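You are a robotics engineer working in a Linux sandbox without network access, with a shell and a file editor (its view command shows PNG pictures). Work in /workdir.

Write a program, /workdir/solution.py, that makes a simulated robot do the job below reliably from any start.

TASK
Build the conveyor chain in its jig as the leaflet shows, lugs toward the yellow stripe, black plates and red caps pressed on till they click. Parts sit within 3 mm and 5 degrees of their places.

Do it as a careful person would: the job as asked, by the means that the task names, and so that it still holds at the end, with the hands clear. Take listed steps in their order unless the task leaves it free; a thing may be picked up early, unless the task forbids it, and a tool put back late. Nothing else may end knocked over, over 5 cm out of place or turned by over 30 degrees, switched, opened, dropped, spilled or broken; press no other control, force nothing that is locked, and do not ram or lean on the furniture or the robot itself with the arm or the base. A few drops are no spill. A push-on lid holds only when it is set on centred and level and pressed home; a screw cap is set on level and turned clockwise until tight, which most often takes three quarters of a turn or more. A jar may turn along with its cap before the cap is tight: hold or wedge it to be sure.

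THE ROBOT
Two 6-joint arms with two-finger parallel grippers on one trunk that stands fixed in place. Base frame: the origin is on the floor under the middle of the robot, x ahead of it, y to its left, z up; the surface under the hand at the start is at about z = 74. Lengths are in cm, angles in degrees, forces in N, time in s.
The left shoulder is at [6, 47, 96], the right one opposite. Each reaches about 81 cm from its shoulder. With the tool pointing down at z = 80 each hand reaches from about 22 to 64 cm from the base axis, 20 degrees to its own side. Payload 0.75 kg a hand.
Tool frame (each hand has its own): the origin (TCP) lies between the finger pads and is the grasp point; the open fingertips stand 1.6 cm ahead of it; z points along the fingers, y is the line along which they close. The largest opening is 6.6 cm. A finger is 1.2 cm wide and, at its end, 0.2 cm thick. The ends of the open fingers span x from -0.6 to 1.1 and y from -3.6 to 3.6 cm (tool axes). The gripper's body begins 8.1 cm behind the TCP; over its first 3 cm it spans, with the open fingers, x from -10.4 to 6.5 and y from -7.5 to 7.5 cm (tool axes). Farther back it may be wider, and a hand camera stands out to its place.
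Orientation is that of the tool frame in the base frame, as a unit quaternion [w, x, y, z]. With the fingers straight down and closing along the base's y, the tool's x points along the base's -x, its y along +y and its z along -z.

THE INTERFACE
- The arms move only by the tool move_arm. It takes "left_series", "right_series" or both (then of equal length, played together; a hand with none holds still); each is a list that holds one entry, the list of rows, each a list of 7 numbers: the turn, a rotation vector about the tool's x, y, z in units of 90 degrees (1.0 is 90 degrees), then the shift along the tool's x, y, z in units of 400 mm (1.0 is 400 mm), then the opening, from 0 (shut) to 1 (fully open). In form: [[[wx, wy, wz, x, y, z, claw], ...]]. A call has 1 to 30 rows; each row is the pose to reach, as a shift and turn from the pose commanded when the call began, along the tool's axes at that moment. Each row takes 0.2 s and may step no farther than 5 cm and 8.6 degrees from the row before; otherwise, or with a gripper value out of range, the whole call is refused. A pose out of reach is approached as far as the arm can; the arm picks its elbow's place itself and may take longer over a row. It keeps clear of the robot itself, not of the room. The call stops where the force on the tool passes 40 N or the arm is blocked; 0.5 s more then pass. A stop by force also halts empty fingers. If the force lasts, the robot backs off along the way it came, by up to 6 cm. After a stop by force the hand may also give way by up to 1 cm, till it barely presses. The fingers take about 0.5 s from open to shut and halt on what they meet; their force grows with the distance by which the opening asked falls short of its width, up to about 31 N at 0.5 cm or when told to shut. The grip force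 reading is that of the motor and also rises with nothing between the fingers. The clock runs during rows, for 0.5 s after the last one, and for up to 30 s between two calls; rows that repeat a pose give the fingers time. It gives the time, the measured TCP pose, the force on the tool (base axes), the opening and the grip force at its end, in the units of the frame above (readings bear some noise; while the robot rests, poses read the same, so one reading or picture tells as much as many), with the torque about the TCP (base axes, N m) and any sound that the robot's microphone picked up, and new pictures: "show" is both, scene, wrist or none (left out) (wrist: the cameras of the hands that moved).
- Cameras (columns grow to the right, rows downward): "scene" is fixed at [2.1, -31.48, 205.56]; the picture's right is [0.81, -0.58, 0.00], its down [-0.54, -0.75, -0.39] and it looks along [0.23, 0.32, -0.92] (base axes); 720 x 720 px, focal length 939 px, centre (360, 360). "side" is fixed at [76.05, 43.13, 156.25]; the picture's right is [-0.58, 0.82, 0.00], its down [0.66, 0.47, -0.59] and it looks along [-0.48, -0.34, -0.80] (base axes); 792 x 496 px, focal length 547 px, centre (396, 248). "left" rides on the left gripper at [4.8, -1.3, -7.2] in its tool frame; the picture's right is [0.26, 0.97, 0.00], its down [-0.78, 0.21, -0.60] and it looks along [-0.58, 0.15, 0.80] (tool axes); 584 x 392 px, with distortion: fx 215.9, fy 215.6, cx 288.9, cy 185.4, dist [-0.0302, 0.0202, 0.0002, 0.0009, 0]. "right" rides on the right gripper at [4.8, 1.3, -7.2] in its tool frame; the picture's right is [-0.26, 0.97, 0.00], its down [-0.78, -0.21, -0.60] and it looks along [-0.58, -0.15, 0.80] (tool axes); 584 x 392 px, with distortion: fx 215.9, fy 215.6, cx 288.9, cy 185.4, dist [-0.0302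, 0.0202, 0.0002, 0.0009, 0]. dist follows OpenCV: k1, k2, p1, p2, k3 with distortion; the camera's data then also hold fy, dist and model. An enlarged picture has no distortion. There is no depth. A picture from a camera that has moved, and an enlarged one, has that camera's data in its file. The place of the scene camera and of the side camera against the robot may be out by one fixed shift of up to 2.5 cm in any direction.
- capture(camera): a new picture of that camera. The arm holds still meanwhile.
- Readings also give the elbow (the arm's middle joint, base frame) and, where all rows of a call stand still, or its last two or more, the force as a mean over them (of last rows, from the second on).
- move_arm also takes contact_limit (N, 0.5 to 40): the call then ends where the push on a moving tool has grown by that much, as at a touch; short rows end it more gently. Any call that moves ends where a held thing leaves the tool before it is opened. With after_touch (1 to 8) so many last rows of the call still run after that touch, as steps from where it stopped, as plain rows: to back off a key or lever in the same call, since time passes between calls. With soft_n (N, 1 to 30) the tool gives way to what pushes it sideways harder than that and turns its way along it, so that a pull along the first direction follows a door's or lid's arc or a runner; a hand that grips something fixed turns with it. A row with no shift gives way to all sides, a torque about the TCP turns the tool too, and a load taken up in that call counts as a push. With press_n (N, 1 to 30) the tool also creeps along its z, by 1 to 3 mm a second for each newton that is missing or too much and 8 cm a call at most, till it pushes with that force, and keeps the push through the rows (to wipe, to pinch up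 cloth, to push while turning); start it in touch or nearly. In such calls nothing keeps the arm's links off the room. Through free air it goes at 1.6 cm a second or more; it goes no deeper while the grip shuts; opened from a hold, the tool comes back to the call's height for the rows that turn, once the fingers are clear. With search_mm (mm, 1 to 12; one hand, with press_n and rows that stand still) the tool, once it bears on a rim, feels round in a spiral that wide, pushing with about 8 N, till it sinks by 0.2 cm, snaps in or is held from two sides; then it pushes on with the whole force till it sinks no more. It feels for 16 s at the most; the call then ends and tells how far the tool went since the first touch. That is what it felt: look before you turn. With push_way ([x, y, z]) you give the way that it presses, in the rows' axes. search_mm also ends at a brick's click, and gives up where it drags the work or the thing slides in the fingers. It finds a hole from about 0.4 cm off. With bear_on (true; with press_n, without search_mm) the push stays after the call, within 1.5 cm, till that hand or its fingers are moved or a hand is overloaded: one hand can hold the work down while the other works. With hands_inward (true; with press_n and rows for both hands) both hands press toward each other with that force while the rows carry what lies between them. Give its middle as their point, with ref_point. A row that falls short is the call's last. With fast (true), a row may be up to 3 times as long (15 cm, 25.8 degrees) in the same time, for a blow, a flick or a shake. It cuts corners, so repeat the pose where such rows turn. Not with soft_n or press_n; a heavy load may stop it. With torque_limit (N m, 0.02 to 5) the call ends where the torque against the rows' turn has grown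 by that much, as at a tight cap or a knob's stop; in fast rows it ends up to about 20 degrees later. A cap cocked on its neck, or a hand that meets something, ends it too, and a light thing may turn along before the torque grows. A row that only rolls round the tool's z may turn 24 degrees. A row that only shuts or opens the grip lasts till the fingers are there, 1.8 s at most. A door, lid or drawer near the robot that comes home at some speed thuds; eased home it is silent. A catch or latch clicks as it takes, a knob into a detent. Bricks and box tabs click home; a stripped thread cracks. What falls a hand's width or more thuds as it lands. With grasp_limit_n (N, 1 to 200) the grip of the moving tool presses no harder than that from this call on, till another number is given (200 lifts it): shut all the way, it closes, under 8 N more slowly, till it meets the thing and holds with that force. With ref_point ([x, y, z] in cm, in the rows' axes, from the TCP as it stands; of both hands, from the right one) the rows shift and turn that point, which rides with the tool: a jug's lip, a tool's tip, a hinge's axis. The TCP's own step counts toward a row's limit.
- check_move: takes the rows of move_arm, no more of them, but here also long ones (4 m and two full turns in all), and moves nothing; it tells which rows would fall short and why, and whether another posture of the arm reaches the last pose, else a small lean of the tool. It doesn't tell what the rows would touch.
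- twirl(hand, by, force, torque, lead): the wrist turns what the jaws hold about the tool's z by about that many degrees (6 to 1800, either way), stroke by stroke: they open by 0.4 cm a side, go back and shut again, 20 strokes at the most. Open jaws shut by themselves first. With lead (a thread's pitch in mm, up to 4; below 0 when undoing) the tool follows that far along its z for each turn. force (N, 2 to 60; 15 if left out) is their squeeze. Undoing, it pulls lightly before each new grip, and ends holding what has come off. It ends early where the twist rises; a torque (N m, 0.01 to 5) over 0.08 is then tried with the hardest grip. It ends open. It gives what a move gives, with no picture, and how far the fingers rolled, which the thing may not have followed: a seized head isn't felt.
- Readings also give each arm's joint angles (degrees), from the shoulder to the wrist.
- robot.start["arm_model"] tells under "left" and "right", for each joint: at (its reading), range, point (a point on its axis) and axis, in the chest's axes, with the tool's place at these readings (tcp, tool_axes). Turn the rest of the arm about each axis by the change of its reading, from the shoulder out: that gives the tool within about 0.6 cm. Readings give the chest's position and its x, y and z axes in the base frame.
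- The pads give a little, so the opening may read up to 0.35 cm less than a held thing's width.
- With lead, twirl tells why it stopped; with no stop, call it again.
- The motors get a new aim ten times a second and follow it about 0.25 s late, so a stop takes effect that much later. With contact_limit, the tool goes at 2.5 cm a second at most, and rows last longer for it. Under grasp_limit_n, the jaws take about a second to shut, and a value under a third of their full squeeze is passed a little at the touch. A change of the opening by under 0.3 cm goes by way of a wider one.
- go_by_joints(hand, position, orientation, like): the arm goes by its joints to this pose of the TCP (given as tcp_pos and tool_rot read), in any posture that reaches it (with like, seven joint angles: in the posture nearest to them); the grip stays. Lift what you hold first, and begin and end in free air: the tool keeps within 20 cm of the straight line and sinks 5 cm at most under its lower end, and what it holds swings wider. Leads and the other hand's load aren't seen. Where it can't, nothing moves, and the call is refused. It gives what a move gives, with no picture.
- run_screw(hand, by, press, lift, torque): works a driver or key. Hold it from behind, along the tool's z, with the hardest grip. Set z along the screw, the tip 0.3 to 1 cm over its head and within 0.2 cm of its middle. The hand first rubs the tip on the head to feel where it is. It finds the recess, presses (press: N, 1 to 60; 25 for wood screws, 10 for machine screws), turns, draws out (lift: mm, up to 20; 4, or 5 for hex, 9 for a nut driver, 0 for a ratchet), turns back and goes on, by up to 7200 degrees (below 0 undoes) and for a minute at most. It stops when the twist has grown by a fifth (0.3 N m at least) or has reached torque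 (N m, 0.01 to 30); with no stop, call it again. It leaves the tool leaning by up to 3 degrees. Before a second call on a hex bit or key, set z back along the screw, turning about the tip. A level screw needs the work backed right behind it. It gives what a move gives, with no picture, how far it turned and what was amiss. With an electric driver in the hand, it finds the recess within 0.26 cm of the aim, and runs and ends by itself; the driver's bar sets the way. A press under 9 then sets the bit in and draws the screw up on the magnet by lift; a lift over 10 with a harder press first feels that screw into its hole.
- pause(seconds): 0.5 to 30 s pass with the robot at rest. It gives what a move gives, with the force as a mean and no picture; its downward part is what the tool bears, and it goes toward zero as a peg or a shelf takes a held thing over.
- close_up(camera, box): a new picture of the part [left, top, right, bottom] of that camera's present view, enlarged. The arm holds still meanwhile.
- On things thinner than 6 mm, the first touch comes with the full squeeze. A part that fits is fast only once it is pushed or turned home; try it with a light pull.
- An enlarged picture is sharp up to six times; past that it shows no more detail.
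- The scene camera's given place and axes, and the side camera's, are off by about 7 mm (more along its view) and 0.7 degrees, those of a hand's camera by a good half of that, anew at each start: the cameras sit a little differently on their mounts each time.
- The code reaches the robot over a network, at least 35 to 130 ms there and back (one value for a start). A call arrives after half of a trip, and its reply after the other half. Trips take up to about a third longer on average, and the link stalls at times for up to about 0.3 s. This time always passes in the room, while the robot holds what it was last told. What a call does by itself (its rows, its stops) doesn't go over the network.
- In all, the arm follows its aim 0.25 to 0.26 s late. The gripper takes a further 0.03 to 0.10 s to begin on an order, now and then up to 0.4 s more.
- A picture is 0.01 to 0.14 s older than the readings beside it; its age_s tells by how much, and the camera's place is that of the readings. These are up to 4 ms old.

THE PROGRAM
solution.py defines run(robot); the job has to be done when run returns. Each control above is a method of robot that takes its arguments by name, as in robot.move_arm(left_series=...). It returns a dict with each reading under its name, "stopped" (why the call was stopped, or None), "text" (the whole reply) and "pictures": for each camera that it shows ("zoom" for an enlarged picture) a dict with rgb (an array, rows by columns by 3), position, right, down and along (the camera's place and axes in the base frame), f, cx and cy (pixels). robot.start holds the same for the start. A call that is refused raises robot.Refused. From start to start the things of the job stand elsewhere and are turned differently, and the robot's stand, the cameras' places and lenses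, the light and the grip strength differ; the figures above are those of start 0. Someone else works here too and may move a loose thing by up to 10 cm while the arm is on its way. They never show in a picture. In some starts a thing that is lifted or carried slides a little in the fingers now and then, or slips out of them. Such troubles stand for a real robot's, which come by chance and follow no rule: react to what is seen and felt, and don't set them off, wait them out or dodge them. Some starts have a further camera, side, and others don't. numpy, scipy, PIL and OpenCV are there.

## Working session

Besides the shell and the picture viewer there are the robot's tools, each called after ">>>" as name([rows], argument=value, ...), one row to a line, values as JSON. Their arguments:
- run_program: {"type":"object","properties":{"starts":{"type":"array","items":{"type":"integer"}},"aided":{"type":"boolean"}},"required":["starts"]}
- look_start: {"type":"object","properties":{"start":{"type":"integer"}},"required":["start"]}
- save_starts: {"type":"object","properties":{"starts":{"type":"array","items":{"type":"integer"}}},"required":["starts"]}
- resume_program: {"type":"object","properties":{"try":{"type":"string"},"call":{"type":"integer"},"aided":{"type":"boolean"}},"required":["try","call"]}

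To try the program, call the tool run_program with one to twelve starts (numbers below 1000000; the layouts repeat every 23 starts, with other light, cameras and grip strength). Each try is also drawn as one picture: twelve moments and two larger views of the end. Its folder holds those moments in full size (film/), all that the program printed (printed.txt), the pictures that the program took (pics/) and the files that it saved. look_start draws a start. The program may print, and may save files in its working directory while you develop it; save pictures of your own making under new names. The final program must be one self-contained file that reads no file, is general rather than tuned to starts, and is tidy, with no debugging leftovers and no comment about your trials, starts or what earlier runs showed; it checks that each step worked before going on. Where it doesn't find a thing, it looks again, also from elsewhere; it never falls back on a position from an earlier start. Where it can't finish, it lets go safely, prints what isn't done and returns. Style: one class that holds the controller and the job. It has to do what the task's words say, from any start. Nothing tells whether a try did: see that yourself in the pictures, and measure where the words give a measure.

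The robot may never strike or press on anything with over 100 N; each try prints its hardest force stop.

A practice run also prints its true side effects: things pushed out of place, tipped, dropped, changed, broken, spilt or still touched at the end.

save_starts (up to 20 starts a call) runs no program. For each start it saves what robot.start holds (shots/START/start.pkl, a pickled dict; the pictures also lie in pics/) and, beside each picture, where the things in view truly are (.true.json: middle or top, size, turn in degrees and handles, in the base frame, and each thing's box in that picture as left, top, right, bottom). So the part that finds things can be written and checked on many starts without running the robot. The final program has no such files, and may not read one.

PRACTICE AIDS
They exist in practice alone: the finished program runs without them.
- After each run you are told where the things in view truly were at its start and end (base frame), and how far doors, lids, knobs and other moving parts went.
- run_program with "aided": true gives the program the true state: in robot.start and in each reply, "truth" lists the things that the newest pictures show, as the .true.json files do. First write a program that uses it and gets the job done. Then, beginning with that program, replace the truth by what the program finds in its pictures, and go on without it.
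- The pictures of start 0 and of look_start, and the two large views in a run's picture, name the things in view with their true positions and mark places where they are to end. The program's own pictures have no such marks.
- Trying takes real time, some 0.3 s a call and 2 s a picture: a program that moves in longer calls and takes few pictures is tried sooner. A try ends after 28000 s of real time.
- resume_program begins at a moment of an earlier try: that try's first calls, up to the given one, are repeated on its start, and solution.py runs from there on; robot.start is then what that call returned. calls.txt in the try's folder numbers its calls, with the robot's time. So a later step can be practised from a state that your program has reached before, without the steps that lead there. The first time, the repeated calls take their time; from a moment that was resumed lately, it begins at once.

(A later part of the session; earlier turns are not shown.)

```bash
cd /workdir && cat src/40_fit.py src/45_search.py src/50_arm.py src/55_kinds.py
```

```text
# ---------------------------------------------------------------- fitting models to pictures

def new_picture(shot, camera):
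    """An undistorted picture whose camera has the given pose."""
    rgb = cv2.GaussianBlur(shot["rgb"].astype(np.float32), (0, 0), 0.7)
    return SimpleNamespace(rgb=rgb, f=shot["f"], centre=np.array([shot["cx"], shot["cy"]]) - 0.5,
                           size=np.array(rgb.shape[1::-1]), camera=camera)


def camera_of(shot):
    axes = np.array([shot["right"], shot["down"], shot["along"]]).T
    return pose(shot["position"], Rotation.from_matrix(axes).as_matrix())


def project(picture, points):
    local = (np.asarray(points) - picture.camera[:3, 3]) @ picture.camera[:3, :3]
    return local[..., :2] / np.maximum(local[..., 2:], 0.1) * picture.f + picture.centre


def sample(image, pixels):
    pixels = pixels.astype(np.float32)
    return cv2.remap(image, pixels[..., 0], pixels[..., 1], cv2.INTER_LINEAR, borderMode=cv2.BORDER_REPLICATE)


def hidden(points, eye, solids, margin):
    """Which points have a solid, grown by the margin, between them and the eye."""
    out = np.zeros(len(points), bool)
    for planes, _ in solids:
        start = points @ planes[:, :3].T + planes[:, 3] - margin
        rate = planes[:, :3] @ eye + planes[:, 3] - margin - start
        cross = -start / np.where(np.abs(rate) < 1e-9, 1e-9, rate)
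        enter = np.where(rate < 0, cross, 0).max(1, initial=0)
        leave = np.where(rate >= 0, cross, 1).min(1, initial=1)
        out |= enter < leave
    return out


def all_edges(shape, eye):
    """Points, tangents, outward directions, cues and lifts of a shape's edges, seen from an eye in its frame."""
    points, tangent, face, other = (shape.edges[:, k:k + 3] for k in (0, 3, 6, 9))
    sight = unit(eye - points)
    facing = ((sight * face).sum(1) > 0).astype(int) + ((sight * other).sum(1) > 0)
    cues = np.choose(facing, [NONE, shape.edges[:, 12], shape.edges[:, 13]])
    parts = [(points, tangent, np.cross(tangent, face), cues, shape.edges[:, 14])]
    axis, radius = shape.rods[:, :3], shape.rods[:, 3:4]
    level = (eye - axis) * [1, 1, 0]
    lean = np.minimum(radius / (norm(level, axis=1, keepdims=True) + 1e-9), 1)
    for side in (-1, 1):
        out = unit(level) * lean + side * np.cross(UP, unit(level)) * np.sqrt(1 - lean ** 2)
        parts.append((axis + out * radius, np.tile(UP, (len(axis), 1)), out,
                      shape.rods[:, 4] * (lean[:, 0] < 0.5), np.zeros(len(axis))))
    return [np.concatenate(column) for column in zip(*parts)]


def visible_edges(shape, frame, picture, hiders=()):
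    """The edge samples of a shape that show in a picture, with their pixels and outward normals."""
    eye = picture.camera[:3, 3]
    own_eye = carry(inv(frame), eye)
    own, tangent, out, cues, lift = all_edges(shape, own_eye)
    cues = (WHEN_TIPPED if tilt_of(frame) > TIPPED else WHEN_UPRIGHT)[cues.astype(int)]
    points = carry(frame, own)
    pixels = project(picture, points)
    index = np.flatnonzero((cues > 0) & (pixels > 3).all(1) & (pixels < picture.size - 4).all(1))
    index = index[~hidden(own[index] + np.outer(lift[index], UP), own_eye, shape.solids, -0.02)]
    index = index[~hidden(points[index], eye, hiders, 0.06)]
    along = unit(project(picture, carry(frame, own[index] + 0.01 * tangent[index])) - pixels[index])
    away = project(picture, carry(frame, own[index] + 0.01 * out[index])) - pixels[index]
    normals = along[:, ::-1] * [1, -1]
    normals *= np.where((normals * away).sum(1) < 0, -1, 1)[:, None]
    return SimpleNamespace(index=index, points=points[index], pixels=pixels[index], normals=normals, cues=cues[index])


def edge_worth(inner, outer, cues):
    """The size of a colour step, and from 0 to 1 how well it suits the cue."""
    size = norm(outer - inner, axis=-1)
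    change = np.log((outer + 12) / (inner + 12))
    contrast = norm(change, axis=-1)
    agreement = np.where(cues == ANY, 1, (change * CUES[cues]).sum(-1) / (contrast + 1e-6))
    worth = np.clip(agreement * 3, 0, 1) * contrast ** 2 / (contrast ** 2 + 0.01) * size ** 2 / (size ** 2 + 30)
    return size, worth


def edges_near(picture, seen, reach):
    """For each sample, the offsets along its normal and the worth of the best few edges within reach."""
    steps = np.arange(-reach - 2, reach + 3)
    line = seen.pixels[:, None] + steps[None, :, None] * seen.normals[:, None]
    along = (seen.normals[:, ::-1] * [1, -1])[:, None]
    profile = sum(sample(picture.rgb, line + k * along) for k in (-1.2, 0, 1.2)) / 3
    size, worth = edge_worth(profile[:, :-2], profile[:, 2:], seen.cues[:, None])
    before, here, after = size[:, :-2], size[:, 1:-1], size[:, 2:]
    worth = worth[:, 1:-1] * ((here >= before) & (here > after))
    offsets = steps[2:-2] + np.clip(0.5 * (after - before) / np.maximum(2 * here - before - after, 1e-6), -0.5, 0.5)
    best = np.argsort(-worth, axis=1)[:, :5]
    return np.take_along_axis(offsets, best, 1), np.take_along_axis(worth, best, 1)


def edge_rates(picture, seen, pivot):
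    """Pixels by which each sample moves along its normal for a unit turn about the pivot or a unit shift."""
    local = (seen.points - picture.camera[:3, 3]) @ picture.camera[:3, :3]
    rate = np.c_[seen.normals, -(seen.normals * local[:, :2]).sum(1) / local[:, 2]] * picture.f / local[:, 2:]
    rate = rate @ picture.camera[:3, :3].T
    return np.c_[np.cross(seen.points - pivot, rate), rate]


def fit(shape, guess, pictures, doubt, reach=8, hiders=(), pivot=None, start=None):
    """Moves a shape from the guess, which has the given doubt about the pivot, onto the pictures' edges.

    Gives its pose, the share of its visible edges that were found, their count, and the information
    that the pictures hold about the pose.
    """
    pivot = guess[:3, 3] if pivot is None else pivot
    frame = guess if start is None else start
    prior = inv(doubt)
    found = SimpleNamespace(pose=frame, score=0.0, count=0, information=np.zeros((6, 6)))
    for width in (reach, max(reach // 2, 3), 3):
        views = [(picture, visible_edges(shape, frame, picture, hiders)) for picture in pictures]
        views = [(picture, seen) for picture, seen in views if len(seen.index)]
        if not views:
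            return found
        at = carry(frame @ inv(guess), pivot)
        so_far = np.r_[gap(frame, guess)[:3], at - pivot]
        offsets, worth = map(np.vstack, zip(*[edges_near(picture, seen, width) for picture, seen in views]))
        rates = np.vstack([edge_rates(picture, seen, at) for picture, seen in views])
        step = np.zeros(6)
        for blur in np.geomspace(width / 2, max(width / 8, 0.7), 8):
            misses = offsets - (rates @ step)[:, None]
            votes = worth ** 2 * np.exp(-0.5 * (misses / blur) ** 2)
            votes /= votes.sum(1, keepdims=True) + 0.15
            noise = EDGE_NOISE ** 2 + blur ** 2
            information = rates.T @ (rates * votes.sum(1)[:, None]) / noise
            step = np.linalg.solve(information + prior, rates.T @ (votes * offsets).sum(1) / noise - prior @ so_far)
        frame = nudged(frame, step, at)
    hits = (worth * np.exp(-0.5 * ((offsets - (rates @ step)[:, None]) / 1.1) ** 2)).max(1)
    return SimpleNamespace(pose=frame, score=float(hits.mean()), count=len(hits), information=information)


def better(expected, other):
    """The expected fit, unless the other is clearly better."""
    return other if other.score > expected.score + 0.12 else expected


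def slide(shape, guess, picture, reach, hiders=(), yaws=(0,)):
    """The guess, turned by one of the yaws and slid across the view by up to reach pixels, where it suits best."""
    stride = max(1.5, reach / 14)
    soft = cv2.GaussianBlur(picture.rgb, (0, 0), 0.5 * stride)
    ticks = np.arange(-reach, reach + 0.1, stride)
    shifts = np.stack(np.meshgrid(ticks, ticks), -1).reshape(-1, 2)
    best, frame = -1.0, guess
    for yaw in yaws:
        turned = nudged(guess, np.r_[UP * np.radians(yaw), 0, 0, 0], guess[:3, 3])
        seen = visible_edges(shape, turned, picture, hiders)
        if len(seen.index) < 10:
            continue
        some = slice(None, None, len(seen.index) // 160 + 1)
        spots, across = seen.pixels[some, None] + shifts, seen.normals[some, None] * stride
        worth = edge_worth(sample(soft, spots - across), sample(soft, spots + across), seen.cues[some, None])[1]
        scores = (worth ** 2).mean(0) * (1 - 0.1 * (shifts ** 2).sum(1) / reach ** 2)
        if scores.max() > best:
            best = scores.max()
            middle = seen.pixels.mean(0) - picture.centre
            rays = unit(np.c_[[middle, middle + shifts[scores.argmax()]], [picture.f] * 2]) @ picture.camera[:3, :3].T
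            frame = nudged(turned, np.r_[np.cross(*rays), 0, 0, 0], picture.camera[:3, 3])
    return frame


def fit_in_both(shape, guess, pictures, hiders):
    """Fits a shape to the first of two pictures, takes its distance from the second, and gives the fit to each."""
    frame = fit(shape, guess, pictures[:1], spread(10, 1), 16, hiders[0]).pose
    ray = unit(frame[:3, 3] - pictures[0].camera[:3, 3])
    starts = [shifted(frame, ray * step) for step in np.arange(-3, 3.1, 0.75)]
    fits = [fit(shape, start, pictures, spread(6, 0.5), 14, sum(hiders, [])) for start in starts]
    frame = fit(shape, max(fits, key=lambda one: one.score).pose, pictures, spread(6, 0.5), 10, sum(hiders, [])).pose
    return [fit(shape, frame, [picture], spread(0.5, 0.1), 12, some) for picture, some in zip(pictures, hiders)]


# ---------------------------------------------------------------- searching pictures for outlines

def turned_outlines(frame, points, normals, cues, swing, weight=1.0):
    """An outline in pixels at each of many yaws, with its pose and the row, column, sector and cue of each sample."""
    angles = np.degrees(np.arctan2(normals[:, 1], normals[:, 0]))
    count = int(np.radians(swing) * norm(points, axis=1).max() * 0.8) + 1
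    outlines = []
    for yaw in np.linspace(-swing, swing, count, endpoint=False):
        samples = np.c_[carry(pose(yaw=yaw), points)[:, :2], np.rint((angles + yaw) / 30) % 12, cues]
        outlines.append(SimpleNamespace(pose=pose(yaw=yaw) @ frame, samples=samples.round().astype(int), weight=weight))
    return outlines


def level_template(height, scale, swing, *lines):
    """Level lines, each (corners, cue), to be sought at that many pixels a cm, turned by up to `swing` either way."""
    shape = new_shape()
    for corners, cue in lines:
        add_rim(shape, corners, 0, (cue, cue), 7 / scale)
    edges = shape.edges
    outlines = turned_outlines(pose(-UP * height), edges[:, :3] * scale, edges[:, 9:11], edges[:, 12], swing)
    return SimpleNamespace(plane=pose(UP * (TABLE + height)), scale=scale, outlines=outlines, tumbled=False)


def tumbled_template(kind, spot, eye):
    """The outlines that a part near a spot shows to the eye, in all the ways that it can lie."""
    scale, distance, plane = 14 / np.sqrt(kind.radius), norm(eye - spot), pose(spot, tipping(UP, eye - spot))
    view = SimpleNamespace(camera=pose(UP * distance, np.diag([1, -1, -1])), f=scale * distance,
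                           centre=np.array([99, 99]), size=np.array([199, 199]))
    usual = len(visible_edges(kind.shape, np.eye(4), view).index)
    outlines = []
    for roll, pitch in np.radians(list(product(range(0, 360, 15), range(-60, 61, 15) if kind.radius > 2 else [0]))):
        frame = pose(axes=turn((0, pitch, 0)) @ turn((roll, 0, 0))) @ pose(-kind.middle)
        seen = visible_edges(kind.shape, frame, view)
        some = np.linspace(0, len(seen.index) - 1, 50).astype(int)
        points = np.c_[(seen.pixels[some] - view.centre) * [1, -1], np.zeros(50)]
        outlines += turned_outlines(frame, points, seen.normals[some] * [1, -1], seen.cues[some],
                                    90 if len(kind.turns) == 2 else 180, (len(seen.index) / usual) ** 0.3)
    outlines = [outline for outline in outlines if tilt_of(plane @ outline.pose) <= kind.tips]
    return SimpleNamespace(plane=plane, scale=scale, outlines=outlines, tumbled=True)


def part_coloured(rgb):
    """From 0 to 1, how far a colour is grey or red."""
    red, green, blue = np.moveaxis(np.log(rgb + 12), -1, 0)
    return np.clip(2.5 - 5 * np.maximum(np.maximum(green, blue) - red, green - blue), 0, 1)


def edge_maps(template, picture, points, masks):
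    """For each of twelve directions and each cue, how well an edge shows near each point of a grid."""
    eye, pixels = picture.camera[:3, 3], project(picture, points)
    shown = ((pixels > 0) & (pixels < picture.size - 1)).all(-1)
    shown[shown] = ~hidden(2 * points[shown] - eye, eye, masks, 0.2)
    plan = cv2.GaussianBlur(sample(picture.rgb, pixels), (0, 0), 0.7)
    grid = np.indices(shown.shape)[::-1].transpose(1, 2, 0)
    sides = [sample(plan, grid - across) for across in circle(1.2, 12)[:, 1::-1]]
    strongest = np.max([norm(sides[k] - sides[k + 6], axis=-1) for k in range(6)], axis=0) + 1e-6
    maps = {}
    for sector, cue in product(range(12), np.unique([outline.samples[:, 3] for outline in template.outlines])):
        size, worth = edge_worth(sides[sector], sides[sector - 6], cue)
        worth *= np.clip(size / strongest * 4 - 2.5, 0, 1) * (part_coloured(sides[sector]) if template.tumbled else 1)
        maps[sector, cue] = cv2.GaussianBlur(cv2.dilate(np.float32(worth * shown), np.ones((3, 3))), (0, 0), 1.0)
    return maps


def search(template, picture, area, least, masks=()):
    """Yields the likely poses of a template's outlines within an area of its plane, best first."""
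    margin = int(max(np.abs(outline.samples[:, :2]).max() for outline in template.outlines))
    rows, columns = size = (np.ptp(area, axis=0) * template.scale).astype(int)
    ticks = [low + np.arange(-margin, count + margin) / template.scale for low, count in zip(area[0], size)]
    points = carry(template.plane, np.stack(np.broadcast_arrays(ticks[0][:, None], ticks[1], 0), -1))
    maps = edge_maps(template, picture, points, masks)
    best, which = np.zeros(size, np.float32), np.zeros(size, int)
    for index, outline in enumerate(template.outlines):
        total = np.zeros_like(best)
        for row, column, sector, cue in (outline.samples + (margin, margin, 0, 0)).tolist():
            total += maps[sector, cue][row:row + rows, column:column + columns]
        total *= outline.weight / len(outline.samples)
        which[total > best] = index
        best = np.maximum(best, total)
    while best.max() > least:
        row, column = least_at(-best)
        place = pose((ticks[0][row + margin], ticks[1][column + margin], 0))
        yield template.plane @ place @ template.outlines[which[row, column]].pose
        cv2.circle(best, (int(column), int(row)), max(12, margin // 2), 0, -1)


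# ---------------------------------------------------------------- arm geometry

DOWN = np.diag([-1.0, 1.0, -1.0])
JOINT_AXES = np.eye(3)[[2, 1, 1, 2, 1, 2]]
JOINT_LIMITS = np.array([[-120, -12, 19, -120, 18, -168], [120, 78, 150, 120, 120, 168]])
JOINT_STIFFNESS = np.array([43.0, 265, 227, 10, 37, 10]) * 100 * np.pi / 180
JOINT_FRICTION = np.array([0.2, 0.87, 0.4, 0.28, 0.28, 0.28])
JOINT_LAG = np.array([0.0, -0.75, 0.35, -0.15, -0.3, 0.0])

# How the fingers' true pose differs from the readings: joint offsets, an offset at the tool,
# a shift of the shoulder, and a rest that changes as the arm moves.
OFFSETS, AT_TOOL, AT_BASE, REST = slice(0, 6), slice(6, 12), slice(12, 15), slice(15, 21)
ERROR_SPREAD = np.r_[np.radians([3, 0.5, 0.6, 2, 2, 2.5]), np.radians([0.3] * 3), 0.08, 0.05, 0.15, 2.5, 2.5, 1.0,
                     np.radians([0.12] * 3), [0.07] * 3]


def read_tool(reply, side):
    return pose(reply[side + "_tcp_pos"], Rotation.from_quat(np.roll(reply[side + "_tool_rot"], -1)).as_matrix())


def new_arm(side, start):
    model = start["arm_model"][side]
    points = np.array([model["point"][k] for k in (1, 3, 5)] + [model["tcp"]])
    upper, fore, hand = norm(np.diff(points, axis=0), axis=1)
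    arm = SimpleNamespace(side=side, sign=np.sign(points[0, 1]), shoulder=points[0] + start["chest position"],
                          lengths=(0, upper, fore, 0, hand, 0), aim=read_tool(start, side), lag=JOINT_LAG.copy(),
                          opening=FULL_OPENING, width=start[side + "_grip_width"], held=None,
                          errors=np.zeros(len(ERROR_SPREAD)), doubt=np.diag(ERROR_SPREAD ** 2), parked=False)
    arm.errors[AT_TOOL][3] = 0.3
    arm.joints = joints_at(arm, arm.aim)
    arm.mount = inv(arm.aim) @ camera_of(start["pictures"][side])
    arm.eye = shifted(arm.mount, -arm.errors[AT_TOOL][3:])
    arm.view = new_picture(start["pictures"][side], arm.aim @ arm.mount)
    return arm


def tool_at(arm, joints):
    frame = pose(arm.shoulder)
    for axis, angle, length in zip(JOINT_AXES, np.radians(joints), arm.lengths):
        frame[:3, :3] = frame[:3, :3] @ turn(axis * angle)
        frame[:3, 3] += frame[:3, 2] * length
    return frame


def joints_at(arm, tools):
    """Joint angles in degrees for one or many tool poses. Out of reach the elbow is straight."""
    _, upper, fore, _, hand, _ = arm.lengths
    x, y, z = (tools[..., :3, 3] - hand * tools[..., :3, 2] - arm.shoulder).reshape(-1, 3).T
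    waist = np.arctan2(y, x)
    elbow = np.arccos(np.clip((x * x + y * y + z * z - upper ** 2 - fore ** 2) / (2 * upper * fore), -1, 1))
    shoulder = np.arctan2(np.hypot(x, y), z) - np.arctan2(fore * np.sin(elbow), upper + fore * np.cos(elbow))
    forearm = Rotation.from_euler("ZY", np.c_[waist, shoulder + elbow]).as_matrix()
    wrist = (forearm.transpose(0, 2, 1) @ tools[..., :3, :3].reshape(-1, 3, 3)).transpose(1, 2, 0)
    angles = np.c_[waist, shoulder, elbow, np.arctan2(wrist[1, 2], wrist[0, 2]),
                   np.arccos(np.clip(wrist[2, 2], -1, 1)), np.arctan2(wrist[2, 1], -wrist[2, 0])]
    return np.degrees(angles).reshape(*tools.shape[:-2], 6)


def true_tool(arm, errors=None):
    """Where the fingers are, by the joint readings and what is known of their errors."""
    errors = arm.errors if errors is None else errors
    tool = tool_at(arm, arm.joints + np.degrees(errors[OFFSETS])) @ nudged(np.eye(4), errors[AT_TOOL], np.zeros(3))
    return shifted(nudged(tool, errors[REST], tool[:3, 3]), errors[AT_BASE])


def joints_for(arm, tools):
    """The joint readings at which the fingers truly have these poses."""
    tools = np.array(tools)
    tools[..., :3, 3] -= arm.errors[AT_BASE] + arm.errors[REST][3:]
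    tools[..., :3, :3] = turn(-arm.errors[REST][:3]) @ tools[..., :3, :3]
    tools = tools @ inv(nudged(np.eye(4), arm.errors[AT_TOOL], np.zeros(3)))
    return joints_at(arm, tools) - np.degrees(arm.errors[OFFSETS])


def error_rates(arm):
    """How the fingers turn and shift with each of the errors."""
    tool = true_tool(arm)
    return np.array([gap(true_tool(arm, arm.errors + step), tool) for step in np.eye(len(arm.errors)) * 1e-4]).T * 1e4


def run_up(arm, back):
    """Degrees a cm for each joint in a descent that moves them all while the fingertips come from straight back."""
    rates = error_rates(arm)[:, OFFSETS]
    rates = rates[3:] + np.cross(rates[:3].T, true_tool(arm)[:3, 2] * FINGERTIP).T
    ways = np.radians([0.6, 0, 0.9, 0, 0, 1.0])
    ways[[1, 3, 4]] = np.linalg.solve(rates[:, [1, 3, 4]], -back - rates @ ways)
    return np.clip(np.degrees(ways), -5, 5)


def learn(arm, tool, information):
    """Kalman update of the errors from the fingers' pose as a picture gave it."""
    rates = error_rates(arm)
    before = rates @ arm.doubt @ rates.T
    gain = arm.doubt @ rates.T @ inv(before)
    for _ in range(3):
        arm.errors += gain @ gap(tool, true_tool(arm))
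    arm.doubt -= gain @ (before - inv(inv(before) + information)) @ gain.T


def forget(arm, way):
    """Lets the local rest of the errors fade after the joints have gone that many degrees."""
    keep = np.ones(len(arm.errors))
    keep[REST] = np.exp(-(way + 0.5) / 30)
    arm.errors *= keep
    arm.doubt = arm.doubt * np.outer(keep, keep) + np.diag((1 - keep ** 2) * ERROR_SPREAD ** 2)


def realign(arm, lag):
    """Corrects the belief about the commanded pose, which a stop resets, if friction does not explain a lag."""
    aim = tool_at(arm, joints_at(arm, arm.aim) - lag + JOINT_LAG)
    if norm(gap(aim, arm.aim) * [20, 20, 20, 1, 1, 1]) > 1:
        arm.aim = aim
    arm.lag = JOINT_LAG.copy()


def rows_for(arm, aims):
    steps = [inv(arm.aim) @ aim for aim in aims]
    return [np.r_[turn_of(step[:3, :3]) * 2 / np.pi, step[:3, 3] / 40, arm.opening / FULL_OPENING].tolist()
            for step in steps]


def line(start, goal):
    """Poses along the straight way from start to goal."""
    step = gap(goal, start)
    count = int(max(norm(step[3:]), np.degrees(norm(step[:3])) / 3)) + 1
    return [nudged(start, step * (k + 1) / count, start[:3, 3]) for k in range(count)]


# ---------------------------------------------------------------- the kinds of parts and their seats

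def new_kind(name, shape, turns, holds=(), rolls=(), tips=180, level=0.0, entries=(), clicks=False):
    """A kind of thing, which looks the same at the yaws in `turns` and may lie tipped by up to `tips` degrees.

    A hold is (gripped point, height of the fingertips, yaw of the hand, width, cost), and gives grasps that lean
    about the line of the grip. A roll is (gripped point, yaw, width), and gives grasps from all round that line.
    `level` is the height of the seated part's underside over the jig's top, and `entries` are the heights at which
    it must be lined up on its way down.
    """
    grasps, righting = [], []
    for (point, low, yaw, width, cost), flip, lean in product(holds, (0, 180), np.radians(range(-48, 49, 8))):
        depth = (point[2] - low - 0.5 * abs(np.sin(lean))) / np.cos(lean)
        tool = pose(point, DOWN @ turn((0, lean, 0)), yaw + flip) @ pose(UP * (depth - FINGERTIP))
        grasps.append(SimpleNamespace(tool=tool, width=width, cost=cost + 6 * lean ** 2, flush=low == 0,
                                      steady=cost < 3 and abs(lean) < 0.6))
    for (point, yaw, width), flip, lean in product(rolls, (0, 180), np.radians(range(-180, 180, 10))):
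        tool = pose(point, DOWN @ turn((0, lean, 0)), yaw + flip) @ pose(UP * (0.3 - FINGERTIP))
        righting.append(SimpleNamespace(tool=tool, width=width, cost=4 * abs(lean), flush=False))
    corners = np.vstack([corners for _, corners in shape.solids])
    height = corners[:, 2].max()
    return SimpleNamespace(name=name, shape=shape, turns=np.array([pose(yaw=yaw) for yaw in turns]), grasps=grasps,
                           righting=righting, tips=tips, corners=corners, radius=norm(corners[:, :2], axis=1).max(),
                           height=height, middle=UP * height / 2, level=level, entries=entries, clicks=clicks)


ROUND = range(0, 360, 20)
PIN_TOP, NECK_TOP, POST_TOP, BUSH_TOP = 3.7, 2.4, 2.0, 1.9
PIN_LINK = new_kind("pin link", pin_link_shape(), (0, 180), tips=130, level=-SHEET, entries=[0],
                    holds=[((0, 0, 1.0), 0.8, 90, 5.86, 0), ((0, 0, 0.2), 0, 0, 2.39, 3)]
                    + [((ENDS[1], 0, 1.8), 0.7, yaw, 0.78, 4) for yaw in (0, 45, 90, 135)],
                    rolls=[((0, 0, 1.8), 90, 5.86), ((ENDS[1], 0, 1.8), 90, 0.78)])
BUSH_LINK = new_kind("bush link", bush_link_shape(), (0, 180), level=0, entries=[PIN_TOP, POST_TOP],
                     holds=[((ENDS[1], 0, 1.0), 0.6, 90, 1.48, 0), ((0, 0, 0.2), 0, 0, 2.39, 2.5)]
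                     + [((ENDS[1], 0, 1.0), 0.6, yaw, 1.48, 3) for yaw in (0, 50, 130)],
                     rolls=[((ENDS[1], 0, 1.3), 90, 1.48), ((0, 0, 0.2), 0, 2.39)])
ROLLER = new_kind("roller", roller_shape(), ROUND, tips=100, level=SHEET, entries=[PIN_TOP, NECK_TOP, BUSH_TOP],
                  holds=[((0, 0, 0.6), 0.3, 0, 2.86, 0)], rolls=[((0, 0, 0.8), 0, 2.86)])
BLACK_PLATE = new_kind("black plate", black_plate_shape(), (0, 180), tips=55, level=2.0, entries=[PIN_TOP, NECK_TOP],
                       holds=[((x, 0, 0.2), low, 0, 2.39, 2 * x + 1 + 2 * low) for x in (0, 1.1, 2.2)
                              for low in (0, -0.25, -0.5)], clicks=True)
LUG_PLATE = new_kind("lug plate", lug_plate_shape(), (0,), level=2.4, entries=[PIN_TOP],
                     holds=[((0, 2.015, 1.0), 0.6, 0, 0.33, 0), ((0, 2.015, 0.8), 0.4, 90, 2.76, 3)],
                     rolls=[((0, 2.015, 1.0), 90, 2.76)])
CAP = new_kind("cap", cap_shape(), ROUND, level=2.8, entries=[PIN_TOP], holds=[((0, 0, 0.45), 0.2, 0, 1.5, 0)],
               rolls=[((0, 0, 0.55), 0, 1.5)], clicks=True)
TRAY = new_kind("tray", tray_shape(), (0, 180))
KINDS = (PIN_LINK, BUSH_LINK, ROLLER, BLACK_PLATE, LUG_PLATE, CAP, TRAY)

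# The leaflet's steps in their order, with the chain's joints numbered from 0 to 5 along the jig.
INNER, OUTER = ([0, 1], [2, 3], [4, 5]), ([1, 2], [3, 4])


def new_seat(kind, joints):
    """A place in the chain, with the heights of the tops that a part has to get over on its way there."""
    stands = {PIN_TOP: any(0 < joint < 5 for joint in joints), POST_TOP: 0 in joints or 5 in joints}
    return SimpleNamespace(kind=kind, joints=joints, pose=pose(((np.mean(joints) - 2.5) * PITCH, 0, kind.level)),
                           entries=[top for top in kind.entries if stands.get(top, True)])


def ends_of(seat, frame):
    """Where a part for the seat has its joints when it is at this pose."""
    return carry(frame, [(x, 0, 0) for x in (ENDS if len(seat.joints) > 1 else [0])])


SEATS = [new_seat(kind, joints) for kind, places in (
    (PIN_LINK, OUTER), (BUSH_LINK, INNER), (ROLLER, [[k] for k in range(6)]), (BLACK_PLATE, INNER),
    (LUG_PLATE, OUTER), (CAP, [[k] for k in range(1, 5)])) for joints in places]

JIG, LEAFLET = jig_shape(), leaflet_shape()
TABLE_TOP = block_solids(oblong(-200, 200, -200, 200), 0, TABLE)
JIG_TEMPLATE = level_template(JIG_HEIGHT, 3, 180, (oblong(-16, 16, -2.975, 2.1), BLUE), (STRIPE, YELLOW))
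LEAFLET_TEMPLATE = level_template(0, 1.5, 25, ([(0, 21.1), (0, -21.1)], LIGHT), ([(8, 22), (0, 21.1)], LIGHT),
                                ([(0, -21.1), (8, -22)], LIGHT))
# Outlines to search for, the share of each that must show, and the kinds that it may turn out to be.
SOUGHT = ((level_template(0.4, 4, 90, (TRAY_OUTLINE, LIGHT)), 0.65, [TRAY]),
          (level_template(0.6, 12, 0, (circle(0.78, 12)[:, :2], RED)), 0.78, [CAP]),
          (level_template(1.5, 10, 0, (circle(1.45, 12)[:, :2], LIGHT), (circle(0.78, 12)[::-1, :2], LIGHT)), 0.8,
           [ROLLER]),
          (level_template(0.7, 8, 90, (OUTLINE, DARK)), 0.68, [BUSH_LINK, BLACK_PLATE]),
          (level_template(0.7, 8, 90, (OUTLINE, ANY)), 0.8, [PIN_LINK, LUG_PLATE]),
          (level_template(1.0, 8, 90, (OUTLINE, ANY), *[(circle(0.44, 6)[:, :2] + (x, 0), ANY) for x in ENDS * 2]), 0.7,
           [LUG_PLATE]))


def nearly_level(part, lean):
    """How a held part stands on a spot when it is as level as a hand that leans by so many degrees can hold it."""
    lean = np.clip(np.arctan2(part.grip[0, 2], -part.grip[2, 2]), -np.radians(lean), np.radians(lean))
    axes = tipping((np.sin(lean), 0, -np.cos(lean)) @ part.grip[:3, :3], UP)
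    return pose(-UP * (part.kind.corners @ axes[2]).min(), axes)


def shunned(part, tools):
    """A cost for each pose of the hand by how much it is like those that failed with this part."""
    distances = [norm(tools - missed, axis=(-2, -1)) for missed in part.misses]
    return sum((3 * np.exp(-distance) for distance in distances), np.zeros(tools.shape[:-2]))


def resting(kind, frame, play):
    """A measured pose, set level if it nearly is, and then down on the table if that is within the play."""
    if tilt_of(frame) > (2 if kind is BLACK_PLATE or kind is LUG_PLATE else 4):
        return frame
    frame = pose(frame[:3, 3], yaw=yaw_of(frame))
    if frame[2, 3] < TABLE + play and play:
        frame[2, 3] = TABLE
    return frame
```

```bash
cd /workdir && cat src/60_class.py src/65_scan.py
```

```text
# ---------------------------------------------------------------- the robot at work

CARRY_LEVEL = TABLE + 12.5
SLACKS = (1.6, 0.7)
DETOUR = 4.0
JIG_WEIGHT = 0.1
TILTS = np.radians([(0, 0, 0), (0, -8, 0), (0, 8, 0), (0, -17, 0), (0, 17, 0), (-12, 0, 0), (12, 0, 0)])
LOOKOUTS = np.array([(-14, 12), (2, 12), (18, 12), (18, 36), (2, 36), (-14, 36)])
FEELERS = np.vstack([np.zeros((3, 3)), circle(0.07, 4), np.zeros(3), circle(0.13, 6)])


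class ChainBuilder:
    """Finds the parts with the hand cameras and sets them into the jig one by one."""

    def __init__(self, robot):
        self.robot = robot
        self.arms = [new_arm(side, robot.start) for side in ("left", "right")]
        self.jig = self.placed = None
        self.clicked = self.troubled = False
        self.unready = self.arms[::-1]
        self.loose = []
        self.leaflet = []
        self.built = []

    # ------------------------------------------------------------ moving

    def listen(self, reply):
        """Notes whether a part has clicked home, or has popped off again."""
        heard = str(reply.get("heard"))
        self.clicked = (self.clicked or "snap" in heard or "click" in heard) and not heard.endswith("pop")
        return reply

    def send(self, arm, aims):
        """Plays the commanded poses as rows and takes the readings at their end."""
        reply = self.listen(self.robot.move_arm(**{arm.side + "_series": [rows_for(arm, aims)]}))
        joints = joints_at(arm, read_tool(reply, arm.side))
        forget(arm, norm(joints - arm.joints))
        arm.aim, arm.joints, arm.width = aims[-1], joints, reply[arm.side + "_grip_width"]
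        if reply["stopped"] or "out of reach" in reply["text"]:
            arm.aim = tool_at(arm, joints)
            raise RuntimeError(f"the {arm.side} arm stopped: {reply['stopped'] or 'out of reach'}")
        if arm.held and arm.width < EMPTY:
            raise RuntimeError(f"the {arm.held.kind.name} slipped out of the fingers")

    def drive(self, arm, commands, pace=4.0, tail=()):
        """Runs through the commanded joint angles at about `pace` cm a row, and then through the tail row by row."""
        commands = np.vstack([joints_at(arm, arm.aim), commands])
        aims = [tool_at(arm, joints) for joints in commands]
        steps = np.array([gap(after, before) for before, after in zip(aims, aims[1:])])
        rows = np.maximum(norm(steps[:, 3:], axis=1) / pace, np.degrees(norm(steps[:, :3], axis=1)) / 7.5)
        marks = np.r_[0, np.cumsum(rows + 1e-6)]
        ticks = np.linspace(0, marks[-1], int(marks[-1]) + 2)[1:]
        commands = np.array([np.interp(ticks, marks, one) for one in commands.T]).T
        aims = [tool_at(arm, joints) for joints in [*commands, *tail]]
        for first in range(0, len(aims), 23):
            self.send(arm, aims[first:first + 23])

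    def led(self, arm, wanted):
        """The commands that take the joints along a path: each joint is led by its friction."""
        if (wanted[:, 2] < 9).any():
            raise RuntimeError(f"the {arm.side} arm cannot reach that far")
        ways = np.diff(np.vstack([arm.joints, wanted]), axis=0)
        return wanted + arm.lag + JOINT_FRICTION * np.clip(ways / 0.1, -1, 1)

    def follow(self, arm, path, pace=4.0, push=0.0):
        """Goes along true poses and ends pushing down with `push` N."""
        commands = self.led(arm, joints_for(arm, path))
        if push:
            commands = np.vstack([commands, commands[-1] - push * error_rates(arm)[5, OFFSETS] / JOINT_STIFFNESS])
        self.drive(arm, commands, pace)

    def move(self, arm, goal, pace=2.0, push=0.0):
        self.follow(arm, line(true_tool(arm), goal), pace, push)

    def land(self, arm, goal, touches=False, back=UP):
        """Comes down on a pose with every joint in motion, so that friction leaves the same lag each time."""
        wanted, ways = joints_for(arm, goal), run_up(arm, back)
        onto = self.led(arm, np.linspace(arm.joints, wanted - ways, 4)[1:])
        last = wanted + arm.lag + JOINT_FRICTION * np.sign(ways)
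        shares = (0.8, 0.65, 0.52, 0.4, 0.27, 0.13, 0) if touches else (0.6, 0.3, 0.1, 0)
        self.drive(arm, onto, 2.0, [onto[-1]] + [last - share * ways for share in shares])
        miss = norm(gap(goal, true_tool(arm)) * [2, 2, 2, 1, 1, 0.5])
        if not touches:
            short = wanted - arm.joints
            arm.lag += np.clip(miss * 3.5, 0.35, 0.85) * short / max(1, np.abs(short).max() / 1.5)
        return miss

    def bear(self, arm, push):
        """Adds so many newtons to the hand's push straight down."""
        lead = error_rates(arm)[5, OFFSETS] / JOINT_STIFFNESS
        self.send(arm, [tool_at(arm, joints_at(arm, arm.aim) - lead * (k + 1)) for k in range(push)])

    def rub(self, arm):
        """Rubs a lightly pressed part to and fro with the wrist while the waist sweeps it across."""
        beats = np.arange(1, 29) * np.pi / 2
        swings = np.outer(np.sin(beats / 7), [0.55, 0, 0, 0, 0, 0.55]) + np.outer(np.sin(beats), [0, 0, 0, 0, 1.6, 0])
        self.send(arm, [tool_at(arm, joints) for joints in joints_at(arm, arm.aim) + swings])

    def settle(self, arm, goal, within=0.06, tries=4):
        """Works the hand onto a pose in free air."""
        above = np.inf
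        for _ in range(tries):
            if self.land(arm, goal) < within:
                return
            before, above = above, true_tool(arm)[2, 3] - goal[2, 3]
            if above > 0.35 and abs(above - before) < 0.06:
                raise RuntimeError(f"the {arm.side} hand has come down on something")

    def travel(self, arm, goal):
        """Goes up, swings over everything on the table and comes down to the goal."""
        for other in self.arms:
            if other is not arm:
                self.park(other)
        arm.parked = False
        self.swing(arm, goal)

    def swing(self, arm, goal):
        here = true_tool(arm)
        up, over = (shifted(end, UP * max(CARRY_LEVEL - end[2, 3], 0)) for end in (here, goal))
        shares = np.linspace(0, 1, 25)[1:]
        first, last = joints_at(arm, np.array([up, over]))
        across = [tool_at(arm, first + (last - first) * share) for share in shares]
        for tool, share in zip(across, shares):
            tool[2, 3] = up[2, 3] + (over[2, 3] - up[2, 3]) * share
        rise = line(here, up) if up[2, 3] > here[2, 3] else []
        fall = line(over, goal) if over[2, 3] > goal[2, 3] else []
        realign(arm, arm.lag)
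        self.follow(arm, rise + across + fall)

    def free(self, arm):
        """Lifts a hand off whatever it met."""
        for _ in range(2):
            with suppress(RuntimeError):
                self.send(arm, [shifted(arm.aim, UP * rise) for rise in (0.8, 1.6, 2.5)])
        realign(arm, joints_at(arm, arm.aim) - arm.joints + JOINT_FRICTION * [0, 1, 1, 0, -1, 0])

    def park(self, arm):
        if not arm.parked:
            self.swing(arm, pose((32, 40 * arm.sign, TABLE + 24), DOWN))
            arm.parked = True

    def set_opening(self, arm, opening):
        opening = float(np.clip(opening, 0, FULL_OPENING))
        if opening != arm.opening:
            arm.opening = opening
            self.send(arm, [arm.aim])

    # ------------------------------------------------------------ looking

    def snap(self, arm, box):
        """An enlarged picture from a hand's camera, with the camera where it is believed to be."""
        reply = self.listen(self.robot.close_up(camera=arm.side, box=[int(edge) for edge in box]))
        shot = reply["pictures"]["zoom"]
        arm.joints = joints_at(arm, camera_of(shot) @ inv(arm.mount))
        return new_picture(shot, true_tool(arm) @ arm.eye)

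    def look(self, arm, points, margin=0.0):
        """A picture that holds the given points, with a margin in cm around them."""
        whole = arm.view
        whole.camera = true_tool(arm) @ arm.eye
        pixels = project(whole, np.reshape(points, (-1, 1, 3)) + circle(margin, 8)).reshape(-1, 2)
        low = np.clip(pixels.min(0), 0, whole.size - 40)
        return self.snap(arm, [*low, *np.clip(pixels.max(0), low + 40, whole.size)])

    def in_hand(self, arm):
        """The solids of a hand and of what it holds."""
        tool = true_tool(arm)
        solids = solids_at(fingers_shape(arm.width), tool)
        return solids + (solids_at(arm.held.kind.shape, tool @ arm.held.grip) if arm.held else [])

    def find_fingers(self, arm):
        """Learns where the camera sits against the fingers."""
        corners = [finger_point(4, side, 0, 1, rise) for side in (-1, 1) for rise in (-1, 3.5)]
        guess, doubt = np.eye(4), spread(0.3, 0.4)
        for opening in (1.5, 4.0):
            self.set_opening(arm, opening)
            picture = self.look(arm, carry(true_tool(arm), corners), 0.5)
            picture.camera = arm.eye
            shape = fingers_shape(arm.width)
            found = fit(shape, guess, [picture], doubt, 20, start=slide(shape, guess, picture, picture.f / 9))
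            if found.score < 0.6:
                return False
            guess, doubt = found.pose, inv(inv(doubt) + found.information)
        arm.eye = inv(guess) @ arm.eye
        return True

    def assembly(self, *more):
        """The jig with all that is built in it, as one shape."""
        shape = new_shape()
        add_shape(shape, JIG, np.eye(4))
        for seat in (*self.built, *more):
            add_shape(shape, seat.kind.shape, seat.pose)
        return shape

    def locate(self, arm, picture, *more):
        """Corrects the belief about the arm from a picture of the jig; tells whether the jig was made out."""
        shape, hiders, tool, rates = self.assembly(*more), self.in_hand(arm), true_tool(arm), error_rates(arm)
        doubt = rates @ arm.doubt @ rates.T * JIG_WEIGHT
        found = fit(shape, self.jig, [picture], doubt, 12, hiders, tool[:3, 3])
        if found.score < 0.6:
            start = slide(shape, self.jig, picture, picture.f / 8, hiders, (-4, -2, 0, 2, 4))
            start = fit(shape, self.jig, [picture], doubt * 4, 24, hiders, tool[:3, 3], start).pose
            again = fit(shape, self.jig, [picture], doubt, 8, hiders, tool[:3, 3], start)
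            found = max(found, again, key=lambda one: one.score)
        if found.score < 0.42:
            return False
        learn(arm, self.jig @ inv(found.pose) @ tool, found.information * JIG_WEIGHT)
        picture.camera = true_tool(arm) @ arm.eye
        return True

    def look_at_jig(self, arm):
        return self.locate(arm, self.look(arm, carry(self.jig, [(-16, 0, 0), (16, 0, 0)]), 5))

    def hover(self, arm, spot, height, yaw=0):
        """Takes an empty hand to where a spot on the table shows clear of the fingers; it leans if that is far."""
        spot = np.array([*spot, TABLE])
        upright = pose(spot, DOWN, yaw) @ pose((0.24 * height - 3, 0, -height))
        axis = unit(np.cross(spot - arm.shoulder, UP))
        for lean in np.radians(sorted(range(-24, 45, 4), key=abs)):
            tool = nudged(upright, np.r_[axis * lean, 0, 0, 0], spot)
            tool[2, 3] = TABLE + height
            if (joints_for(arm, tool)[1:3] > (-5, 35)).all():
                break
        self.travel(arm, tool)
        self.set_opening(arm, FULL_OPENING)

    def find_jig(self, arm):
        for spot in ((44, 6), (44, -14), (44, 26), (58, 6)):
            self.hover(arm, spot, 28)
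            picture = self.look(arm, (*spot, TABLE), 26)
            for guess in search(JIG_TEMPLATE, picture, WORK_AREA, 0.5):
                guess = shifted(guess, UP * JIG_HEIGHT)
                found = fit(JIG, guess, [picture], spread(3, 2), 16, self.in_hand(arm))
                found = fit(JIG, found.pose, [picture], spread(3, 2), 8, self.in_hand(arm))
                if found.score > 0.45:
                    if self.jig is None:
                        self.jig = pose(guess[:3, 3], yaw=yaw_of(found.pose))
                    learn(arm, self.jig @ inv(found.pose) @ true_tool(arm), inv(spread(1, 0.5)))
                    return
        raise RuntimeError("the jig was not found")

    def calibrate(self, arm):
        """Learns the arm's errors by looking at the jig from several sides."""
        for spot in ((42, 30), (50, 18), (38, 6)):
            self.hover(arm, (spot[0], spot[1] * arm.sign), 14)
            if self.find_fingers(arm):
                break
        else:
            raise RuntimeError(f"the {arm.side} fingers were not made out")
        self.find_jig(arm)
        for along, height, yaw in ((4, 18, 0), (10, 13, 40), (-4, 13, -50), (8, 13, -140)):
            self.hover(arm, self.jig[:2, 3] + (0, along * arm.sign), height, yaw * arm.sign)
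            self.look_at_jig(arm)

    # ------------------------------------------------------------ finding the parts

    def obstacles(self, but=None):
        """The solids of all that stands on the table."""
        solids = self.leaflet + solids_at(self.assembly(), self.jig)
        return sum((solids_at(thing.kind.shape, thing.pose) for thing in self.loose if thing is not but), solids)

    def find_leaflet(self, arm):
        spot = self.jig[:2, 3] + (22, 0)
        self.hover(arm, spot, 32, -15 * arm.sign)
        picture = self.look(arm, (*spot, TABLE), 32)
        doubt, hiders = spread([0.5, 2, 4], [2, 2, 0.1]), self.in_hand(arm)
        for guess in islice(search(LEAFLET_TEMPLATE, picture, spot + [[-14, -25], [14, 25]], 0.6), 1):
            fits = [fit(LEAFLET, guess @ pose((0, y, 0)), [picture], doubt, 16, hiders) for y in range(-12, 13, 3)]
            self.leaflet = solids_at(LEAFLET, max(fits, key=lambda one: one.score).pose)

    def identify(self, arm, kinds, guess):
        """Takes a close look at something seen, and notes it if it is one of the kinds."""
        picture = self.look(arm, carry(guess, kinds[0].corners), 1.2)
        hiders = self.in_hand(arm)
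        tries = []
        for reach in (20, 12):
            for kind, yaw in product(kinds, (0, 180)):
                if yaw == 0 or kind is LUG_PLATE:
                    found = fit(kind.shape, guess @ pose(yaw=yaw), [picture], spread(3, 0.8), reach, hiders)
                    tries.append((fit(kind.shape, found.pose, [picture], spread(4, 0.8), 8, hiders), kind))
            found, kind = max(tries, key=lambda one: (one[0].score - 0.3) * one[0].count)
            guess = pose(found.pose[:3, 3], yaw=yaw_of(found.pose))
        if found.score > (0.52 if kind is BUSH_LINK else 0.57) and -1 < found.pose[2, 3] - TABLE < 3:
            self.loose.append(SimpleNamespace(kind=kind, pose=resting(kind, found.pose, 0.5), misses=[]))

    def scan(self, arm, spot, leeway=0.0):
        """Looks over the table around a spot and notes the things there that are not known yet."""
        self.hover(arm, spot, 32)
        area = np.array(spot) + [[-11, -14], [11, 14]]
        area[0, 0] = max(area[0, 0], self.jig[0, 3] - 22.5)
        picture = self.look(arm, np.c_[oblong(*area.T.ravel()), [TABLE] * 4], 4)
        for template, least, kinds in SOUGHT:
            for guess in search(template, picture, area + [[-1.5], [1.5]], least - leeway):
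                middle = carry(template.plane, [(*guess[:2, 3], 0)])
                middle += 2 * unit(middle - picture.camera[:3, 3])
                known = [solid for thing in self.loose if (thing.kind is TRAY) == (kinds[0] is TRAY)
                         for solid in solids_at(thing.kind.shape, thing.pose)]
                if not hidden(middle, picture.camera[:3, 3], known + self.leaflet + solids_at(JIG, self.jig), 0.3)[0]:
                    self.identify(arm, kinds, guess)

    def survey(self, arm, leeway=0.0):
        """Scans an arm's half of the table."""
        for spot in self.jig[:2, 3] + LOOKOUTS * (1, arm.sign):
            self.scan(arm, spot, leeway)

    def open_seats(self):
        return [seat for seat in SEATS if not any(seat is done for done in self.built)]

    def parts_of(self, kind):
        return [thing for thing in self.loose if thing.kind is kind]

    def surplus(self, kind):
        return len(self.parts_of(kind)) - sum(seat.kind is kind for seat in self.open_seats())

    def strays(self, arm, kind, picture, point, reach):
        """The likeliest poses near a point of a part that is none of the known things."""
        known = [(thing.kind, thing.pose) for thing in self.loose if self.surplus(thing.kind) <= 0]
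        known += [(kind, self.jig @ seat.pose) for seat in self.built if seat.kind is kind]
        masks = sum((solids_at(one.shape, frame) for one, frame in known), self.leaflet + self.in_hand(arm))
        template = tumbled_template(kind, np.array(point), picture.camera[:3, 3])
        return list(islice(search(template, picture, reach * np.array([[-1, -1], [1, 1]]), 0.55, masks), 3))

    def examine(self, arm, kind, point):
        """Looks from two sides at what may be a part in any pose; notes it and tells so if both pictures agree."""
        pictures, hiders, guesses = [], [], []
        for aside in (-5, 5):
            self.hover(arm, point[:2] + (2, aside), 15)
            pictures.append(self.look(arm, point, kind.radius + 2.5))
            hiders.append(self.in_hand(arm))
            guesses.append(sum((self.strays(arm, kind, pictures[-1], (*point[:2], TABLE + z), 3) for z in (1, 4)), []))
        best, frame = 0, None
        for way, some in zip((1, -1), guesses):
            for guess in some:
                fits = fit_in_both(kind.shape, guess, pictures[::way], hiders[::way])
                worth = min((found.score - 0.4) * found.count for found in fits)
                lowest = carry(fits[0].pose, kind.corners)[:, 2].min()
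                dbg('  try %.2f %.2f' % (fits[0].score, fits[1].score), fits[0].count, fits[1].count, fmt(fits[0].pose))
                if worth > best and -0.7 < lowest - TABLE < 6 and tilt_of(fits[0].pose) < kind.tips + 10:
                    best, frame = worth, fits[0].pose
        if best:
            dbg('NOTE found', fmt(frame))
            self.loose.append(SimpleNamespace(kind=kind, pose=resting(kind, frame, 0.3), misses=[]))
        return best > 0

    def hunt(self, arm, kind, spot):
        """Looks around a spot for a part that may lie tipped over or on other things; tells whether it was found."""
        self.hover(arm, spot, 32)
        point = (*spot, TABLE + 2)
        guesses = self.strays(arm, kind, self.look(arm, point, 17), point, 13)
        return any(self.examine(arm, kind, carry(guess, kind.middle)) for guess in guesses)

    def look_for(self, arm, part):
        """Forgets a part that is not where it was, and looks around there."""
        self.loose = [thing for thing in self.loose if thing is not part]
        if self.surplus(part.kind) >= 0 or not self.hunt(arm, part.kind, part.pose[:2, 3]):
            self.scan(arm, part.pose[:2, 3])

    def seek(self, kind):
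        """Looks for a missing part: among the things of which there seem to be too many, and then all over."""
        for thing in self.loose:
            if not self.parts_of(kind) and thing.kind is not TRAY and self.surplus(thing.kind) > 0:
                self.look_for(min(self.arms, key=lambda arm: norm(arm.shoulder - thing.pose[:3, 3])), thing)
        for leeway in (0, 0.1):
            for arm in self.arms:
                if not self.parts_of(kind):
                    self.survey(arm, leeway)
            for arm, step in product(self.arms, LOOKOUTS):
                if not self.parts_of(kind):
                    self.hunt(arm, kind, self.jig[:2, 3] + (step - 50 * leeway) * (1, arm.sign))

    def sight(self, arm, part):
        """Measures a loose part's pose afresh; tells whether it is still there."""
        picture = self.look(arm, carry(part.pose, part.kind.corners), 1.5)
        shape, hiders = part.kind.shape, self.in_hand(arm)
        doubt = spread(3 if part.kind.radius > 2 else 0.5, 0.4)
        found = fit(shape, part.pose, [picture], doubt, 14, hiders)
        for tilt in TILTS if part.kind.radius > 2 else TILTS[:1]:
            if found.score < 0.75:
                start = slide(shape, part.pose @ pose(axes=turn(tilt)), picture, 60, hiders, (-5, 0, 5))
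                start = fit(shape, start, [picture], doubt, 20, hiders).pose
                found = better(found, fit(shape, start, [picture], doubt, 8, hiders))
        if found.score > 0.45:
            part.pose = resting(part.kind, found.pose, 0)
        return found.score > 0.45
```

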